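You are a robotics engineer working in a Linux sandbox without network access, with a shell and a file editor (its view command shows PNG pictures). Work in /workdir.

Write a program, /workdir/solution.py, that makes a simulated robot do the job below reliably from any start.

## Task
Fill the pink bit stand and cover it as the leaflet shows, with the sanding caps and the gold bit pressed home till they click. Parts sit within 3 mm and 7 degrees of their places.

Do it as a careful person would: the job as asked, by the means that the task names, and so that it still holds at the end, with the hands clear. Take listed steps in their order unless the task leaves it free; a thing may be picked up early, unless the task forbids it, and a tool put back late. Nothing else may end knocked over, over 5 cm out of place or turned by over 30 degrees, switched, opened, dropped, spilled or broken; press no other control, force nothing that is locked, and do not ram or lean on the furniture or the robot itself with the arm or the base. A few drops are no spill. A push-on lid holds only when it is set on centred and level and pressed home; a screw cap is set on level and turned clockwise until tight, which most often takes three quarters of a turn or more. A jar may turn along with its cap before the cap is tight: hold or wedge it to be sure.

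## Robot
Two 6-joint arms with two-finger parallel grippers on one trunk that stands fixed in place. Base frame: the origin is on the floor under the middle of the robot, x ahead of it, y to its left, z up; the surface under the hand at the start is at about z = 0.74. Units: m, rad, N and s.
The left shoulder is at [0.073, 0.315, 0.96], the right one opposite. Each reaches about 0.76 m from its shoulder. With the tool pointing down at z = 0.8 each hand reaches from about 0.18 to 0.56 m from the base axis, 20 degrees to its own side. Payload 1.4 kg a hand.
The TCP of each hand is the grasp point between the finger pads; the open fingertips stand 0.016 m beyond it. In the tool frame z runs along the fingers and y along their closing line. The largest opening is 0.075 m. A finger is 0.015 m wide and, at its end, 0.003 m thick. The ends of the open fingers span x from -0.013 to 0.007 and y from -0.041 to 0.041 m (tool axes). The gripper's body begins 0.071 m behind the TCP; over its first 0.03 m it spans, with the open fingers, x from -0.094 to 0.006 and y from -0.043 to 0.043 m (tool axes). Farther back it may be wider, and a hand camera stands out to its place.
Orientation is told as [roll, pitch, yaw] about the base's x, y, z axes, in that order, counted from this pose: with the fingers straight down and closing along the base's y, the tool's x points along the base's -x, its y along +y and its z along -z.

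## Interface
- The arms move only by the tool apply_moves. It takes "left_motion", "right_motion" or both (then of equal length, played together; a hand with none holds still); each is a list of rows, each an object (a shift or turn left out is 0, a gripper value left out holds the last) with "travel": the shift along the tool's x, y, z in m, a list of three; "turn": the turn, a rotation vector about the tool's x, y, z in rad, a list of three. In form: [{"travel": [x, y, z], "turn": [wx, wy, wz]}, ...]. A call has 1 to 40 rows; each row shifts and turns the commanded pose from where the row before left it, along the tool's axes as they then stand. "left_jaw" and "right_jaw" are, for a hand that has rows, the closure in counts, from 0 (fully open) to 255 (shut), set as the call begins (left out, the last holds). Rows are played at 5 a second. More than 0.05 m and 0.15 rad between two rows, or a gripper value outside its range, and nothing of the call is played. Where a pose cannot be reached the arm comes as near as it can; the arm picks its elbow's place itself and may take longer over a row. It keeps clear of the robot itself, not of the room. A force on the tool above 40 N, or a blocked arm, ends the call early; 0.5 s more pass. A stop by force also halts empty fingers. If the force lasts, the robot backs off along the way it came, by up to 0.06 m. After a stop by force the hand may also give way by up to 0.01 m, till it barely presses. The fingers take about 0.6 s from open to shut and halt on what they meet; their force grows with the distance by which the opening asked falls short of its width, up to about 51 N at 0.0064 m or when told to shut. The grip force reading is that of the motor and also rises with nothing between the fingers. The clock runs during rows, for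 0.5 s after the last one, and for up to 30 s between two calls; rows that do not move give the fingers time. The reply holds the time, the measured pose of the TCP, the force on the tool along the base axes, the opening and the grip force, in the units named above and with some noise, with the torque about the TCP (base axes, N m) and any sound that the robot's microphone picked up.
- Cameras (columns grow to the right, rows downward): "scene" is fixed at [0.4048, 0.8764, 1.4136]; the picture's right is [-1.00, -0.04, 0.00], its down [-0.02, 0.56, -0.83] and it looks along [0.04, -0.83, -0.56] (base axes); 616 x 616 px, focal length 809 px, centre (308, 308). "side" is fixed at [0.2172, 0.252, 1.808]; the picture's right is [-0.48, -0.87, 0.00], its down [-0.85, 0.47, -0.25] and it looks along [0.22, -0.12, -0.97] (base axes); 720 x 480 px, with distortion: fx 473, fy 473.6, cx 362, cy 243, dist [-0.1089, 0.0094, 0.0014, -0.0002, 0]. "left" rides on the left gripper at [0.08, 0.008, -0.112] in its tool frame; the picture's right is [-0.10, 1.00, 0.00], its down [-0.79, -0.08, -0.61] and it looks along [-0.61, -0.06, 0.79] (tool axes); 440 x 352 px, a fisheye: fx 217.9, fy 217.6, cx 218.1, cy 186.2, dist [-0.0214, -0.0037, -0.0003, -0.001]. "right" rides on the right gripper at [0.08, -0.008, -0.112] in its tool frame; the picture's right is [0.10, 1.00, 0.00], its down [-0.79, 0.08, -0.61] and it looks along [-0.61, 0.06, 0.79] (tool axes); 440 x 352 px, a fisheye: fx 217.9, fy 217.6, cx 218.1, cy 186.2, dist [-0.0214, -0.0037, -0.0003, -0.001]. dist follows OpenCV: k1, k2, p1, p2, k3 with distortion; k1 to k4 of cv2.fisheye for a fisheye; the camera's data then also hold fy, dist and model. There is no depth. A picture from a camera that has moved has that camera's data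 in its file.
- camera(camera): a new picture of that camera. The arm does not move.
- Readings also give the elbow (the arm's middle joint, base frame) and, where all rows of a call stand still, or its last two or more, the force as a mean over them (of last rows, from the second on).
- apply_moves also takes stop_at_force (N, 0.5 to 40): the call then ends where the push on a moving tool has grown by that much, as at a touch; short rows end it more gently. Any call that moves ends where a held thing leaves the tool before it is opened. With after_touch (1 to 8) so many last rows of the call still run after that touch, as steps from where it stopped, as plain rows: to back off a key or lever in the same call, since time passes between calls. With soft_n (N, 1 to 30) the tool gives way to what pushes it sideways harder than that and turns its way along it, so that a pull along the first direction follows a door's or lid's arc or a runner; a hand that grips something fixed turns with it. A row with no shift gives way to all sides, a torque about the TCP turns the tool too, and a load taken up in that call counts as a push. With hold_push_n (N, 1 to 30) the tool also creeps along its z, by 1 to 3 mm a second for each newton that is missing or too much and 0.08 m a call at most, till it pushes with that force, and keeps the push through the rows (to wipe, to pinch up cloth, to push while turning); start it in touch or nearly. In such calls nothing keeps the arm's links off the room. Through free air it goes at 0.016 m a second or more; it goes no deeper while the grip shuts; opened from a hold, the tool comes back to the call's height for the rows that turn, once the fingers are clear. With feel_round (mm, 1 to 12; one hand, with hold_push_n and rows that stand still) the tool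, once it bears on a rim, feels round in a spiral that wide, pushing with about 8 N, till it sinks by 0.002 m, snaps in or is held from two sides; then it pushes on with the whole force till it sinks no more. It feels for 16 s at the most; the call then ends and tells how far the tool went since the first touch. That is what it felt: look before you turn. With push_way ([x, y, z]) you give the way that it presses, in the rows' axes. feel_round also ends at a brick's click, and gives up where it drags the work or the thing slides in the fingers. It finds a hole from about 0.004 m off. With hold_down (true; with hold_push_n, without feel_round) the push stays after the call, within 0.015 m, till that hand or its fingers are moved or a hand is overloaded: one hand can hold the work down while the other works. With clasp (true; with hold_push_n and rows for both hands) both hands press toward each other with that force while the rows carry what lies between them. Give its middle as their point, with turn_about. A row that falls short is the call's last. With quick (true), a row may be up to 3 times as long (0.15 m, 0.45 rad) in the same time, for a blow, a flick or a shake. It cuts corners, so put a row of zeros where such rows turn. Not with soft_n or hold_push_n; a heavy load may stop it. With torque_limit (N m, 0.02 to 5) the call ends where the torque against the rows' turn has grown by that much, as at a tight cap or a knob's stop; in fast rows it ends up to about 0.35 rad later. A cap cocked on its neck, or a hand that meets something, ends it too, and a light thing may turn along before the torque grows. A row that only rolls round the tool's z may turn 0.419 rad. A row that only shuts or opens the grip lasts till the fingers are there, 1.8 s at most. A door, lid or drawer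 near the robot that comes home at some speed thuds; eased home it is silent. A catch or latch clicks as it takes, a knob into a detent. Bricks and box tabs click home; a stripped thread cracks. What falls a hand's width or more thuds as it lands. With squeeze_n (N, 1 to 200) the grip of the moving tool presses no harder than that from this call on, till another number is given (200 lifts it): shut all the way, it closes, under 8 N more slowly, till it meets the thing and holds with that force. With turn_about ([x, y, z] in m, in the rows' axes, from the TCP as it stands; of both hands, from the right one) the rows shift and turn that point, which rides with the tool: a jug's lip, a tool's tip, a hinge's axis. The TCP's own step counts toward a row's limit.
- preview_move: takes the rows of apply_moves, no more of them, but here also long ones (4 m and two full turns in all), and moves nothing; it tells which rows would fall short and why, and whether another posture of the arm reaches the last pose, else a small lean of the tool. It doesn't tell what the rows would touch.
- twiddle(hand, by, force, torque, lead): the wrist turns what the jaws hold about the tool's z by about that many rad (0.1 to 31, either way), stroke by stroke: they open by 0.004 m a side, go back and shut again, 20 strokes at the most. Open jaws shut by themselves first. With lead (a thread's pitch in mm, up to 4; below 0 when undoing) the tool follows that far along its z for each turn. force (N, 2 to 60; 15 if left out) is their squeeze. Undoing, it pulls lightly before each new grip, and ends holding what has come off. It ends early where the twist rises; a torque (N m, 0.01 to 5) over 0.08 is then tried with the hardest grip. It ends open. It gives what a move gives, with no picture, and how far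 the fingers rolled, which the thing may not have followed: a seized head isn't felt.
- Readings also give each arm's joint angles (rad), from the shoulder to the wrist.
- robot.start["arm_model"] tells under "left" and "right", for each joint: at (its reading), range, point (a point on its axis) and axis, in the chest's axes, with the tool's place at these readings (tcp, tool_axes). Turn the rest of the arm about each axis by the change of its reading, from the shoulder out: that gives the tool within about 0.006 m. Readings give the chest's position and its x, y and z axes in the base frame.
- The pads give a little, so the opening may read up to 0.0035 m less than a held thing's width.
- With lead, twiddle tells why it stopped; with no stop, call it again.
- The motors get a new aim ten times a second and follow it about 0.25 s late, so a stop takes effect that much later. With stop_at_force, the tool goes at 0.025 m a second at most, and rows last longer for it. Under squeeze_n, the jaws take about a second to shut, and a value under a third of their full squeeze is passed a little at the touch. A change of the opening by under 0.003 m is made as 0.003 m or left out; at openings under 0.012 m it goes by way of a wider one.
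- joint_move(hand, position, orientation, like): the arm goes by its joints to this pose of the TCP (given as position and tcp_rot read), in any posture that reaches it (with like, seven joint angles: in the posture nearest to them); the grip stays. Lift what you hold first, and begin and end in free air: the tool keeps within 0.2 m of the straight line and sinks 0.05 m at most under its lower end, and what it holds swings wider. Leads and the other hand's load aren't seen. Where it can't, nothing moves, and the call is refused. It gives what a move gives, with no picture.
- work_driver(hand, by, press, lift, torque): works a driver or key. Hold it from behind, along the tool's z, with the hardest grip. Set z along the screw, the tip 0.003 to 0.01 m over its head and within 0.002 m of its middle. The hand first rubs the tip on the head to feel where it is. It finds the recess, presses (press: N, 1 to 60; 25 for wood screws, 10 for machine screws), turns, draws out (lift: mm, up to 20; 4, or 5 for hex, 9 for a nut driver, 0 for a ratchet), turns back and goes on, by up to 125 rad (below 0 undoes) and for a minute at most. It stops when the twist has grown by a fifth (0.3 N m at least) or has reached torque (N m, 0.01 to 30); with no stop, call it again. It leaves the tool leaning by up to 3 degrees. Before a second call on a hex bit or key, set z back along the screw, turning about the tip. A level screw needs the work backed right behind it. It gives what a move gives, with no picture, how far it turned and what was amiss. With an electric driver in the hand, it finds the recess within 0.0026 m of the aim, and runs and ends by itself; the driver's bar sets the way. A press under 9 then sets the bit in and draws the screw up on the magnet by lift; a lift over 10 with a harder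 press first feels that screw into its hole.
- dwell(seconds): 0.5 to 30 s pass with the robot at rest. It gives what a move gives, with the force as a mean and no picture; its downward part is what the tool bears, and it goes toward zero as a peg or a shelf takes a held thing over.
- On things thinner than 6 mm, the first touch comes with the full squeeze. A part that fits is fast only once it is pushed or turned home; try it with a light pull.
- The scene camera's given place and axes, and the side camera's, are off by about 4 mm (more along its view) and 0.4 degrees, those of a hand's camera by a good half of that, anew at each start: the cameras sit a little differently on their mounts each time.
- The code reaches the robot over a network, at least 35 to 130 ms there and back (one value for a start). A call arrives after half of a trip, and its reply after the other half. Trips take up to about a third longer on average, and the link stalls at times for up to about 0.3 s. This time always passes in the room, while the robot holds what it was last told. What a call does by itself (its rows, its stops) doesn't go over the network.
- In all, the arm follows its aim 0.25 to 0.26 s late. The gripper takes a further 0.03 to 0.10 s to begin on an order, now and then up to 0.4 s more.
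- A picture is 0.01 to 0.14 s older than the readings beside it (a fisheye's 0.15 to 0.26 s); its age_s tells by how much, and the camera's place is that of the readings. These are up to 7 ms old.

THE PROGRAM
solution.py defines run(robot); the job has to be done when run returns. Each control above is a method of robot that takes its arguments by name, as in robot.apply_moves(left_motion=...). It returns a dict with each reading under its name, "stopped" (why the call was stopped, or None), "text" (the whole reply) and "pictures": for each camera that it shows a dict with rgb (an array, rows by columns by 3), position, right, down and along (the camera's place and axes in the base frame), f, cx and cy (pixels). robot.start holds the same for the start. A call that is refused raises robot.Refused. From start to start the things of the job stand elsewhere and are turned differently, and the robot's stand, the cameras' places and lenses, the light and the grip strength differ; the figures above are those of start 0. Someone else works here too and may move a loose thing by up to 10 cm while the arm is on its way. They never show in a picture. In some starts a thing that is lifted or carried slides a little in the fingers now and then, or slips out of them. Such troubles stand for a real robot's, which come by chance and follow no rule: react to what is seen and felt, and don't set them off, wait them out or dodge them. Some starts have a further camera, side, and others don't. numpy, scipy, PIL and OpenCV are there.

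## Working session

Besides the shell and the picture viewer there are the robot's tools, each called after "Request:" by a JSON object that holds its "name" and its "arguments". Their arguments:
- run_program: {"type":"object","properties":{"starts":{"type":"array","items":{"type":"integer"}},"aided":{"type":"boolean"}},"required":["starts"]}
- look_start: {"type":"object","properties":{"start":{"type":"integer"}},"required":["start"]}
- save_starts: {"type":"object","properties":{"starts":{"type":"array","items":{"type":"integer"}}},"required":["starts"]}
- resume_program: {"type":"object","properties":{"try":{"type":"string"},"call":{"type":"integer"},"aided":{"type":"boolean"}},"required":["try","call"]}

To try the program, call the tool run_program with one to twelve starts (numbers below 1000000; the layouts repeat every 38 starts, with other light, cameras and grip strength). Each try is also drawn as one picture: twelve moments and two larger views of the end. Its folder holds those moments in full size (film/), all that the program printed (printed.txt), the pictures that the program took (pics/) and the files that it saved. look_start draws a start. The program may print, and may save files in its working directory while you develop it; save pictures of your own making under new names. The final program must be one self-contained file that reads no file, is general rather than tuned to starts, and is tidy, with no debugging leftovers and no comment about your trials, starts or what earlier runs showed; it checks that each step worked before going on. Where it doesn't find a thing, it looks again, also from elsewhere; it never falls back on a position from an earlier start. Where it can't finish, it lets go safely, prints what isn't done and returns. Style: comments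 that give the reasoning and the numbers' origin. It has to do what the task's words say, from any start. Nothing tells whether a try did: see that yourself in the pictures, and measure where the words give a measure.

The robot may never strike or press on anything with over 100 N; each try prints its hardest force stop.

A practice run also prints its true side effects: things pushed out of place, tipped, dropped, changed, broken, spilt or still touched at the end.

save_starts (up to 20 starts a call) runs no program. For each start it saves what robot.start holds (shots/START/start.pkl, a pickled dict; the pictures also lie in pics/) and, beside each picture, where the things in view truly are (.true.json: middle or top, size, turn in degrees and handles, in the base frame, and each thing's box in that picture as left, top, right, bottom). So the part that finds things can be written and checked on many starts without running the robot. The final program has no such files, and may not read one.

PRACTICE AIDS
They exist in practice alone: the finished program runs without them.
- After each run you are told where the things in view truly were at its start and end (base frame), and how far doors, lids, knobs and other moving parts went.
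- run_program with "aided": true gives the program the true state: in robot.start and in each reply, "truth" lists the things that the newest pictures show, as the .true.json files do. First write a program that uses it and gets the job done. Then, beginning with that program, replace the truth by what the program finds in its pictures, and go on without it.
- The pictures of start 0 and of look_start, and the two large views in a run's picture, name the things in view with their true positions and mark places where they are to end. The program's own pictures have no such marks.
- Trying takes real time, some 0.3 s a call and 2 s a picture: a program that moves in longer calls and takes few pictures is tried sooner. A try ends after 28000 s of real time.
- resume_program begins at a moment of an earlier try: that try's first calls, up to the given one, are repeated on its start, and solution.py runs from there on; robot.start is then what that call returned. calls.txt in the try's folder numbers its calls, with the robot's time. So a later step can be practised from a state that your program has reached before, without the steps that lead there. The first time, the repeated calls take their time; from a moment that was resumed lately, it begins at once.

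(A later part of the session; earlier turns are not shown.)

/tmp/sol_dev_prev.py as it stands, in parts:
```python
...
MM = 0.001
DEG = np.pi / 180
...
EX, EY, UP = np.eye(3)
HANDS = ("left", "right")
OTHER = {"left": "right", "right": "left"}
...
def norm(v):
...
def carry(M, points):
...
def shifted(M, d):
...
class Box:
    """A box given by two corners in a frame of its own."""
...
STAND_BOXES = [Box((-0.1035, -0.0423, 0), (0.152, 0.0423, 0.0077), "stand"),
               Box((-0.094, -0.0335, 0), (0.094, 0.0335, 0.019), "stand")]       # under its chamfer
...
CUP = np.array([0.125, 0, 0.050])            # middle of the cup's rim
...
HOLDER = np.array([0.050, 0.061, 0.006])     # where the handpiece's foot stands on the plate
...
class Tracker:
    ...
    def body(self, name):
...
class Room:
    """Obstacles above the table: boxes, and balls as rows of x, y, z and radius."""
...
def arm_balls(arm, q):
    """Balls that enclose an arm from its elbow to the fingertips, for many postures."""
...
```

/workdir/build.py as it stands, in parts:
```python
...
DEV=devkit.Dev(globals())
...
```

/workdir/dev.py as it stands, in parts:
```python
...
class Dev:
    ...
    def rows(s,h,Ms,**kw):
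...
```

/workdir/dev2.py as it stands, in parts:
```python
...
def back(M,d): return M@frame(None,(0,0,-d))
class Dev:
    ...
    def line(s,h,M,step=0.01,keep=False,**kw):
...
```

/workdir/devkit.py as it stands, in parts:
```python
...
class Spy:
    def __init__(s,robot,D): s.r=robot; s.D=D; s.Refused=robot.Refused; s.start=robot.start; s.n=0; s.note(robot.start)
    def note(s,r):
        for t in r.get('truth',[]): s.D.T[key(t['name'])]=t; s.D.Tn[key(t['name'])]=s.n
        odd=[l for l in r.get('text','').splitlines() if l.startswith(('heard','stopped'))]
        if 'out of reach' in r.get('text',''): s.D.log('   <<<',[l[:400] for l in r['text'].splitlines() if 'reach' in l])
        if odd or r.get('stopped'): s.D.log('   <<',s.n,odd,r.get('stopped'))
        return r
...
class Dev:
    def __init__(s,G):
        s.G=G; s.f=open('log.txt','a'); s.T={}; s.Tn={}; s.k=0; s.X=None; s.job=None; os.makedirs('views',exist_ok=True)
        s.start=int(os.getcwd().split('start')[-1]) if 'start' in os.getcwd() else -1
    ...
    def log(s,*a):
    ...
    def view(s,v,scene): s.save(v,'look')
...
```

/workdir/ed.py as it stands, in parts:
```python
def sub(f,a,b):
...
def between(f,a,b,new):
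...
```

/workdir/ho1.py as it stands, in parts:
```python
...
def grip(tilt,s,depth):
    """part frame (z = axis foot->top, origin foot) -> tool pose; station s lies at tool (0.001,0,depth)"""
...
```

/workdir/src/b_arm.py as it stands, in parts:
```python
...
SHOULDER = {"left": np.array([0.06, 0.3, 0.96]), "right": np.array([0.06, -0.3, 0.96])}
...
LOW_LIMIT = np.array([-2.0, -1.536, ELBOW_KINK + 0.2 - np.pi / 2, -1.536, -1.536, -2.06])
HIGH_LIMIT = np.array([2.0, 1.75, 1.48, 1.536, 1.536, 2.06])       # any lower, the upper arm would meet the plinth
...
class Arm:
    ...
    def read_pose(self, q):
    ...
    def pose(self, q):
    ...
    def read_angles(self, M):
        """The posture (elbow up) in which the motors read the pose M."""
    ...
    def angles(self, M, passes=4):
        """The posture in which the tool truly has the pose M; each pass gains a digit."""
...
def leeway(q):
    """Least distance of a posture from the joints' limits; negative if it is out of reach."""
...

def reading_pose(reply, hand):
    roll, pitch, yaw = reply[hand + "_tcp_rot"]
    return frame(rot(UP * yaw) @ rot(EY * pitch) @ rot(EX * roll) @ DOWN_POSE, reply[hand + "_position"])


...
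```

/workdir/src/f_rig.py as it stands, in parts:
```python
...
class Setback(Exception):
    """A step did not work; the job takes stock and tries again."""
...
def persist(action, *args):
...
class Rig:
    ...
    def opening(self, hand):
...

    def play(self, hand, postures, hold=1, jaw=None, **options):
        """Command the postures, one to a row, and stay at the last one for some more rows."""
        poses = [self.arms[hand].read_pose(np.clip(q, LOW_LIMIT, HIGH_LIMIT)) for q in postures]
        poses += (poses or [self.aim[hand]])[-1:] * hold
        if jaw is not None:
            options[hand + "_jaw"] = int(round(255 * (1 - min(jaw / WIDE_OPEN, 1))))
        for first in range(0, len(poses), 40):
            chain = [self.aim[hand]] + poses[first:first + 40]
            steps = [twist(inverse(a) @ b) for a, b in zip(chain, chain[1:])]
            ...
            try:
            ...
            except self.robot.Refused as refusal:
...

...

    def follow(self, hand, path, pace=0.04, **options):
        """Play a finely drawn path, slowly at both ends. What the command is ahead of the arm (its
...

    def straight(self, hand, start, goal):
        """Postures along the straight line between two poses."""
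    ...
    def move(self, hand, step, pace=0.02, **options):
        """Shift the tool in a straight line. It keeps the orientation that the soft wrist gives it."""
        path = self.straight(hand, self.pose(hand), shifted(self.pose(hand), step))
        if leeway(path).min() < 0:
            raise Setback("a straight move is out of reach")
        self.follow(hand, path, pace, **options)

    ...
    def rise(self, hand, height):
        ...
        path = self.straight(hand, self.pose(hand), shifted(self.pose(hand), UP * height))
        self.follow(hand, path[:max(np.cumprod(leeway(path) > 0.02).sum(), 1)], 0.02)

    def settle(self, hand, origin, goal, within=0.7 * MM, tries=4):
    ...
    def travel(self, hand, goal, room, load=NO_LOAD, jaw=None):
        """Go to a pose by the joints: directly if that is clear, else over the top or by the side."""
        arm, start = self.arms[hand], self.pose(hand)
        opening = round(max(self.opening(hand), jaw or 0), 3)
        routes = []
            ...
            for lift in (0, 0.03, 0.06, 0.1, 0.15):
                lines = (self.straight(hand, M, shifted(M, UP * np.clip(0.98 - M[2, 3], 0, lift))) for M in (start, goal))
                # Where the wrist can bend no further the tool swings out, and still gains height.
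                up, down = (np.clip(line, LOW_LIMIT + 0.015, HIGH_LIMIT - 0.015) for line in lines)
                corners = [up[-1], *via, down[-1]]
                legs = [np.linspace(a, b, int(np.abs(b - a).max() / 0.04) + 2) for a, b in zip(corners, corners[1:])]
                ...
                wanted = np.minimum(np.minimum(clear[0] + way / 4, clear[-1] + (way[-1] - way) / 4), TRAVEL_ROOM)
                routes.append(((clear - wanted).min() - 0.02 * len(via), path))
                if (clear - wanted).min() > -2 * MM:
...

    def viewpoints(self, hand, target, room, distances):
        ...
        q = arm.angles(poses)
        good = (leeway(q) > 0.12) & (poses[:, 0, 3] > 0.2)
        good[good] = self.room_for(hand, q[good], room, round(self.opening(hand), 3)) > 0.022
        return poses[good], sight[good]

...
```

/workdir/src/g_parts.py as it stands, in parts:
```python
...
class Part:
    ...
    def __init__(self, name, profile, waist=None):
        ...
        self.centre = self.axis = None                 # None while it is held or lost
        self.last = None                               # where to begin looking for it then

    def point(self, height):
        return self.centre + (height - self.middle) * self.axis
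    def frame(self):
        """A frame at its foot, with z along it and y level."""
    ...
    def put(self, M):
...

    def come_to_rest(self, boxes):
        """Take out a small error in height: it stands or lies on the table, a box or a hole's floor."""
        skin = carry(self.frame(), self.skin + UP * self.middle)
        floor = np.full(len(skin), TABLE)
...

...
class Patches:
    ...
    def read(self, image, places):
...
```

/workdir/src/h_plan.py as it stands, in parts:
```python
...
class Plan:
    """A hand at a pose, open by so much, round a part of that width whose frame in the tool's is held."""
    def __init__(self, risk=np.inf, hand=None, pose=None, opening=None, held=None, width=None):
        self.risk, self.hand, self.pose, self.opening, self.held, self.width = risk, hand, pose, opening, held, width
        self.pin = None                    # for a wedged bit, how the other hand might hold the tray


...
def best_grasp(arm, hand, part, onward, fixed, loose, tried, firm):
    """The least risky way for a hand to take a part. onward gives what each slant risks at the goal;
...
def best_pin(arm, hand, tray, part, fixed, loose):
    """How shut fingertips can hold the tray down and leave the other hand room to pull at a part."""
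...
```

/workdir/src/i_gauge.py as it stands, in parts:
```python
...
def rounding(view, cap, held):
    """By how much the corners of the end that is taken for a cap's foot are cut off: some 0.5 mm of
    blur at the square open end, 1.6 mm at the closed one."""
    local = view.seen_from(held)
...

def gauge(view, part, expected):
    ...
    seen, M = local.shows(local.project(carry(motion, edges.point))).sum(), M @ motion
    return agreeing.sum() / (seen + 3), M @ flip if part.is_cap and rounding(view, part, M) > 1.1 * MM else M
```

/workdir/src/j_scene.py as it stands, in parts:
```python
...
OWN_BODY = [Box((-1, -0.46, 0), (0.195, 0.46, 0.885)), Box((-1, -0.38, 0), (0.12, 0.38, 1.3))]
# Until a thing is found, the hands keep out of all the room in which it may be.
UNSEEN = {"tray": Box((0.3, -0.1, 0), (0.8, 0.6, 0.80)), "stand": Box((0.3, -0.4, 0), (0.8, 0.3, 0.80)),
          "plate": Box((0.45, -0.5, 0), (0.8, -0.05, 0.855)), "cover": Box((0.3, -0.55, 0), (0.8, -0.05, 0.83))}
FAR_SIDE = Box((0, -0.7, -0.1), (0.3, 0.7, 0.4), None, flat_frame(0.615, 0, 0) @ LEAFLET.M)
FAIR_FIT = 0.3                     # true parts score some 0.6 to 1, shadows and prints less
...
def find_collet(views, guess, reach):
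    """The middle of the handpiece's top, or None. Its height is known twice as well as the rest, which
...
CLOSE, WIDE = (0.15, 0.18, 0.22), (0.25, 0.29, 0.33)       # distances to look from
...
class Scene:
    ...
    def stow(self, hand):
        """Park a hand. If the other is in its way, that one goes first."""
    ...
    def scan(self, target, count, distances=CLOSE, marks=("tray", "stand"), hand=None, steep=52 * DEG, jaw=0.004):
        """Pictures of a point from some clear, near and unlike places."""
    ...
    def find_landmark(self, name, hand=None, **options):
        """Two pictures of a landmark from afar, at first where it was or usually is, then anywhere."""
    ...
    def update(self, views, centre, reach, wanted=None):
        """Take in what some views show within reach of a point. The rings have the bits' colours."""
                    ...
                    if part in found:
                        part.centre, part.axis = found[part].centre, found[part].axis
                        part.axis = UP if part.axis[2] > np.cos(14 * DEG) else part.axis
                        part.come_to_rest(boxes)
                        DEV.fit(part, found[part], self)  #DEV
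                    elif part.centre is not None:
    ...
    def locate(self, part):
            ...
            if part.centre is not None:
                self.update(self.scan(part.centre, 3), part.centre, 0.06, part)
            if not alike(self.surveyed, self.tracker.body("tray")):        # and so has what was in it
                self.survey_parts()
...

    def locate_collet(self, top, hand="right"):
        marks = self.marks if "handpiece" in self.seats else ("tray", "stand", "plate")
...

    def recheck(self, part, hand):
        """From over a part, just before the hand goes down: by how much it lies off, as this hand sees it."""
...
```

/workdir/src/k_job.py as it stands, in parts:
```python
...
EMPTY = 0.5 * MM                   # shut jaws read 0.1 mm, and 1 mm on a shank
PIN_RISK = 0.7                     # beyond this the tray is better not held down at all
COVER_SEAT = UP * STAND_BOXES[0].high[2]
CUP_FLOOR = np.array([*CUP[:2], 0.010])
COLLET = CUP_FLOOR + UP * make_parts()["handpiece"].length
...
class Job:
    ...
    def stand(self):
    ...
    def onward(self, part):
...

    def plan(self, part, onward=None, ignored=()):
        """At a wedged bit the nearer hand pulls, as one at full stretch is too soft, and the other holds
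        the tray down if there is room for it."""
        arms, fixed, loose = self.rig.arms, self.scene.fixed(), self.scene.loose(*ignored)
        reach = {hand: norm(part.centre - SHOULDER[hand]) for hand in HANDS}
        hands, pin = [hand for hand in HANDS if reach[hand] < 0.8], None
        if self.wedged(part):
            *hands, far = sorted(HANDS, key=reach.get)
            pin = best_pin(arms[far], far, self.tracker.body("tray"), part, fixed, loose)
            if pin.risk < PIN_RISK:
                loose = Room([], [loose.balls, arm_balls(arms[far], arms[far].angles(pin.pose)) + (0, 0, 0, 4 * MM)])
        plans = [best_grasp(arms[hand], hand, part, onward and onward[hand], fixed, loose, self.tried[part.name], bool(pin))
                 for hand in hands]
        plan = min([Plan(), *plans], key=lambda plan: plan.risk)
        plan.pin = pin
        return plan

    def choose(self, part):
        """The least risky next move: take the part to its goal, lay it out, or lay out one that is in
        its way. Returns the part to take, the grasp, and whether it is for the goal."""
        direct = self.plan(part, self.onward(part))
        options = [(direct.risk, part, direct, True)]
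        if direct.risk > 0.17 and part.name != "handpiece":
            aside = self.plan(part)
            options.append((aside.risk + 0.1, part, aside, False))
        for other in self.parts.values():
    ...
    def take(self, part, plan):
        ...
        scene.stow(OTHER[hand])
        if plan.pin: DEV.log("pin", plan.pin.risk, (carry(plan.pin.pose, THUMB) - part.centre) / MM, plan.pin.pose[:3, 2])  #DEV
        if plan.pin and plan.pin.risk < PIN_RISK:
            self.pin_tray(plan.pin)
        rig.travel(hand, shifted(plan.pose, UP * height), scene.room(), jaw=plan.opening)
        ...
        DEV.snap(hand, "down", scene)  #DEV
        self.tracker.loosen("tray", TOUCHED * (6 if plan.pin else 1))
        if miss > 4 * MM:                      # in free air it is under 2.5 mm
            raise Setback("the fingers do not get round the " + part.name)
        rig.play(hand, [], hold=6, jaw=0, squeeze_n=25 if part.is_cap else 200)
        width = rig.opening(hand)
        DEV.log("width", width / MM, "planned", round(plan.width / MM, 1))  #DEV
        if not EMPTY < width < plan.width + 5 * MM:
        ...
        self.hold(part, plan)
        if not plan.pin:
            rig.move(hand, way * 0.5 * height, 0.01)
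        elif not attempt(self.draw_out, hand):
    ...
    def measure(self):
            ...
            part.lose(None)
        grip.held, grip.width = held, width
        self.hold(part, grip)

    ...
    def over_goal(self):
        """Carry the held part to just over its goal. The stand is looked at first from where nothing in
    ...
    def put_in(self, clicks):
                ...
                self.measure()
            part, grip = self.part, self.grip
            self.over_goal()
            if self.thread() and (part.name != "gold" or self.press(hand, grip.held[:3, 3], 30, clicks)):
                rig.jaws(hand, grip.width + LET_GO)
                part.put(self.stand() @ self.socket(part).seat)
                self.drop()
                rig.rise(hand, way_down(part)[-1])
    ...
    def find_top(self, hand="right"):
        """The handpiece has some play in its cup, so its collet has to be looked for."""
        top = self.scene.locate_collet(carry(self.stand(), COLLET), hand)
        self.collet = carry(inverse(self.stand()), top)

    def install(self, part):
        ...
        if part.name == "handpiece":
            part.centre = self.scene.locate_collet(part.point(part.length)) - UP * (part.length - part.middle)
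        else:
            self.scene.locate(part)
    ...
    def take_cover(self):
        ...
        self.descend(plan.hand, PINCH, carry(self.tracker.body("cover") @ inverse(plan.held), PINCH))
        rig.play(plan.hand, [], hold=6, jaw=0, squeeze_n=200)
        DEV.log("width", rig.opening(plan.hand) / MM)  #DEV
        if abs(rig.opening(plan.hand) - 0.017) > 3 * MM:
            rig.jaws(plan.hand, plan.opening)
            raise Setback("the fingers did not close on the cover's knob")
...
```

View /workdir/view/a.png

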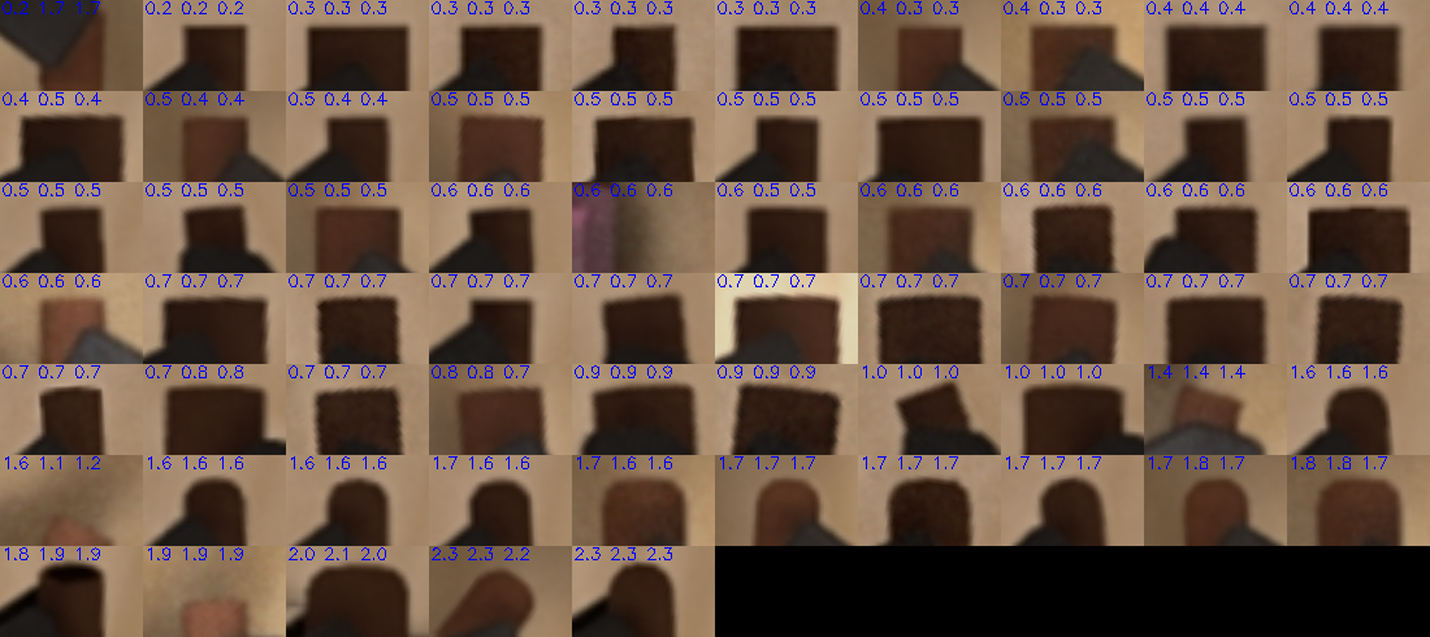

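```bash
cd /workdir; python - <<'E'
from ed import *
sub('i_gauge.py','rounding(view, part, M) > 1.1 * MM','rounding(view, part, M) > 1.3 * MM')
sub('i_gauge.py','some 0.5 mm of\n    blur at the square open end, 1.6 mm at the closed one.','under 1 mm of\n    blur at the square open end, over 1.6 mm at the closed one.')
sub('g_parts.py','''        self.last = None                               # where to begin looking for it then
''','''        self.last = None                               # where to begin looking for it then
        self.gauged = False                            # whether its top was told from its foot in a hand
''')
sub('j_scene.py','''                        part.centre, part.axis = found[part].centre, found[part].axis
                        part.axis = UP if part.axis[2] > np.cos(14 * DEG) else part.axis
                        part.come_to_rest(boxes)
''','''                        part.take_fit(found[part].centre, found[part].axis, boxes)
''')
sub('g_parts.py','''    def come_to_rest(self, boxes):
        """Take out a small error in height: it stands or lies on the table, a box or a hole's floor."""
''','''    def take_fit(self, centre, axis, boxes):
        """From afar the ends of a cap look much alike, so what a close look told of them is kept. A small
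        error in height is taken out: a part stands or lies on the table, a box or a hole's floor."""
        if self.is_cap and self.gauged and self.axis is not None and axis @ self.axis < -0.7:
            axis = -axis
        self.centre, self.axis = centre, UP if axis[2] > np.cos(14 * DEG) else axis
''')
sub('k_job.py','''        grip.held, grip.width = held, width
''','''        grip.held, grip.width, part.gauged = held, width, True
''')
# limits
sub('f_rig.py','''    def play(self, hand, postures, hold=1, jaw=None, **options):
        """Command the postures, one to a row, and stay at the last one for some more rows."""
        poses = [self.arms[hand].read_pose(np.clip(q, LOW_LIMIT, HIGH_LIMIT)) for q in postures]
''','''    def play(self, hand, postures, hold=1, jaw=None, **options):
        """Command the postures, one to a row, and stay at the last one for some more rows."""
        arm = self.arms[hand]
        poses = [arm.read_pose(limited(q, arm.read_angles(self.aim[hand]))) for q in postures]
''')
sub('b_arm.py','''def reading_pose(''','''def limited(q, present):
    """Postures held within the limits. A joint that has sagged beyond its own is not jerked back."""
    return np.clip(q, np.minimum(LOW_LIMIT + 0.01, present), np.maximum(HIGH_LIMIT - 0.01, present))


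def reading_pose(''')
sub('f_rig.py','''        self.follow(hand, path[:max(np.cumprod(leeway(path) > 0.02).sum(), 1)], 0.02)
''','''        free = leeway(path) > min(leeway(path[0]), 0.04) - 0.02
        self.follow(hand, path[:np.cumprod(free).sum()], 0.02)
''')
sub('f_rig.py','''        if leeway(path).min() < 0:
''','''        if leeway(path).min() < min(leeway(path[0]), 0.02) - 0.02:
''')
sub('f_rig.py','''                lines = (self.straight(hand, M, shifted(M, UP * np.clip(0.98 - M[2, 3], 0, lift))) for M in (start, goal))
                # Where the wrist can bend no further the tool swings out, and still gains height.
                up, down = (np.clip(line, LOW_LIMIT + 0.015, HIGH_LIMIT - 0.015) for line in lines)
''','''                lines = (self.straight(hand, M, shifted(M, UP * np.clip(0.98 - M[2, 3], 0, lift))) for M in ends)
                # Where the wrist can bend no further the tool swings out, and still gains height.
                up, down = (limited(line, line[0]) for line in lines)
''')
sub('f_rig.py','arm, start = self.arms[hand], self.pose(hand)\n        opening','arm, ends = self.arms[hand], (self.pose(hand), goal)\n        opening')
sub('f_rig.py','''                routes.append(''','''                wanted[:len(up) - 1], wanted[len(path) - len(down) + 1:] = wanted[0], wanted[-1]
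                routes.append(''')
sub('f_rig.py','''        good = (leeway(q) > 0.12) & (poses[:, 0, 3] > 0.2)
''','''        # With the elbow nearly straight, the joints' friction reads as a force that can stop a move.
        good = (leeway(q) > 0.12) & (q[:, 2] > LOW_LIMIT[2] + 0.33) & (poses[:, 0, 3] > 0.2)
''')
between('j_scene.py','# Until a thing is found','FAR_SIDE','''# Until a thing is found, the hands keep out of all the room in which it may be. The tops are 30 mm
# over the things', as the arms are not yet learnt then.
UNSEEN = {"tray": Box((0.3, -0.1, 0), (0.8, 0.6, 0.82)), "stand": Box((0.3, -0.4, 0), (0.8, 0.3, 0.82)),
          "plate": Box((0.45, -0.5, 0), (0.8, -0.05, 0.88)), "cover": Box((0.3, -0.55, 0), (0.8, -0.05, 0.85))}
''')
sub('j_scene.py','''                self.update(self.scan(part.centre, 3), part.centre, 0.06, part)
''','''                views = self.scan(part.centre, 3)
                by_tray = part.axis[2] > 0.6 or norm(part.centre - self.tracker.body("tray")[:3, 3]) < 0.11
                if by_tray and not any("tray" in view.marks for view in views):
                    self.find_landmark("tray")
                self.update(views, part.centre, 0.06, part)
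''')
between('j_scene.py','    def locate_collet(','    def recheck(','''    def locate_collet(self, mark, top, hand="right"):
        """The middle of the handpiece's top, which is near a point in a landmark's frame."""
        marks = self.marks if mark == "stand" else ("tray", "stand", "plate")
        for again in (False, True):
            if again:
                self.find_landmark(mark, hand)
            views = self.scan(carry(self.tracker.body(mark), top), 3, CLOSE, marks, hand, 45 * DEG)
            found = find_collet(views, carry(self.tracker.body(mark), top), 9 * MM)
            if found is not None:
                return found
        raise Setback("the handpiece's top is not to be seen")

''')
sub('k_job.py','''        top = self.scene.locate_collet(carry(self.stand(), COLLET), hand)
''','''        top = self.scene.locate_collet("stand", COLLET, hand)
''')
sub('k_job.py','''            part.centre = self.scene.locate_collet(part.point(part.length)) - UP * (part.length - part.middle)
''','''            top = self.scene.locate_collet("plate", HOLDER + UP * part.length)
            part.put(frame(None, top - UP * part.length))
''')
sub('k_job.py','CUP_FLOOR = np.array([*CUP[:2], 0.010])','CUP_FLOOR = np.array([*CUP[:2], STAND_BOXES[0].high[2]])')
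sub('k_job.py','''            part, grip = self.part, self.grip
            self.over_goal()
''','''            part, grip = self.part, self.grip
            if part.name == "gold":
                self.find_top(OTHER[hand])
                self.scene.stow(OTHER[hand])
            self.over_goal()
''')
sub('k_job.py','''        rig.play(hand, [], hold=6, jaw=0, squeeze_n=25 if part.is_cap else 200)
        width = rig.opening(hand)
''','''        width = rig.grasp(hand, 25 if part.is_cap else 200)
''')
sub('k_job.py','''        rig.play(plan.hand, [], hold=6, jaw=0, squeeze_n=200)
        DEV.log("width", rig.opening(plan.hand) / MM)  #DEV
        if abs(rig.opening(plan.hand) - 0.017) > 3 * MM:
''','''        if abs(rig.grasp(plan.hand, 200) - 0.017) > 3 * MM:
''')
sub('f_rig.py','''    def follow(self, hand, path''','''    def grasp(self, hand, force):
        """Shut the jaws and return how wide they stay. The jolt of their first touch may stop the call."""
        persist(lambda: self.play(hand, [], hold=6, jaw=0, squeeze_n=force))
        return self.opening(hand)

    def follow(self, hand, path''')
between('k_job.py','    def plan(self, part','    def choose(','''    def plan(self, part, onward=None, ignored=()):
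        """At a wedged bit the nearer hand pulls, as one at full stretch is too soft, and the other holds
        the tray down if there is room for it."""
        arms, fixed, loose = self.rig.arms, self.scene.fixed(), self.scene.loose(*ignored)
        near, far = sorted(HANDS, key=lambda hand: norm(part.centre - SHOULDER[hand]))
        wedged = self.wedged(part)

        def grasp(hand, loose):
            later = onward and onward[hand]
            return best_grasp(arms[hand], hand, part, later, fixed, loose, self.tried[part.name], wedged)

        plan = grasp(near, loose)
        if not wedged:
            in_reach = norm(part.centre - SHOULDER[far]) < 0.8
            return min(plan, grasp(far, loose) if in_reach else Plan(), key=lambda plan: plan.risk)
        pin = best_pin(arms[far], far, self.tracker.body("tray"), part, fixed, loose)
        if pin.risk < PIN_RISK:
            holder = arm_balls(arms[far], arms[far].angles(pin.pose)) + (0, 0, 0, 4 * MM)
            beside = grasp(near, Room([], [loose.balls, holder]))
            if pin.risk + beside.risk - plan.risk < PIN_RISK:
                plan, plan.pin = beside, pin
        plan.wedged = True
        return plan

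''')
sub('k_job.py','''                plan, plan.pin = beside, pin
''','''                beside.pin, plan = pin, beside
''')
sub('h_plan.py','''        self.pin = None                    # for a wedged bit, how the other hand might hold the tray
''','''        self.wedged, self.pin = False, None        # for a wedged bit, how the other hand holds the tray
''')
sub('k_job.py','PIN_RISK = 0.7 ','PIN_RISK = 0.5 ')
sub('k_job.py','        if plan.pin and plan.pin.risk < PIN_RISK:\n','        if plan.pin:\n')
sub('k_job.py','TOUCHED * (6 if plan.pin else 1)','TOUCHED * (6 if plan.wedged else 1)')
sub('k_job.py','        if not plan.pin:\n','        if not plan.wedged:\n')
E
python - <<'E'
t=open('/workdir/devkit.py').read()
t=t.replace("    def note(s,r):\n","    def note(s,r):\n        if r.get('time_s',0)>s.D.cap: s.D.log('!!!!! SETBACK DEV CAP'); raise SystemExit\n")
t=t.replace("s.G=G; s.f=open","s.cap=4200; s.G=G; s.f=open")
open('/workdir/devkit.py','w').write(t)
E
cat exp_g.py; python build.py dev; python smoke.py; grep -n "come_to_rest" src/*.py
```

```text
def work(self):
    self.scene.survey()
    names=[n for n,p in self.parts.items() if p.centre is not None and self.wedged(p)]
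    DEV.log('wedged',names); print('wedged',names)
    for name in names:
        for k in range(3):
            DEV.log("=====", name, k, "t", self.rig.reply["time_s"])
            if not attempt(self.install,self.parts[name]) and not persist(self.get_clear): persist(self.let_go)
            if name in self.done: break
Job.work=work
2852 lines
```

```bash
cd /workdir; tail -qn1 runs/041_*/printed.txt; for r in runs/041_*; do echo $r $(stat -c %y $r/views/001.pkl | cut -c12-19) $(stat -c %y $r/log.txt| cut -c12-19); done; free -m; df -h /workdir | tail -1; du -sh runs
```

```text
t 2206 cpu 120 calls 1238 views 303
t 10632 cpu 856 calls 4865 views 1787
t 1859 cpu 103 calls 1084 views 263
t 3215 cpu 142 calls 1771 views 401
t 1782 cpu 86 calls 1061 views 251
t 1891 cpu 93 calls 1076 views 258
runs/041_start0 07:10:37 07:53:32
runs/041_start12 07:10:37 09:29:28
runs/041_start15 07:10:24 07:39:02
runs/041_start21 07:10:26 08:11:03
runs/041_start7 07:10:24 07:38:07
runs/041_start8 07:10:26 07:39:13
               total        used        free      shared  buff/cache   available
Mem:            3984         358        3534          13         342        3626
Swap:              0           0           0
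/dev/vda        252G  6.2G   75G   8% /
4.4G	runs
```

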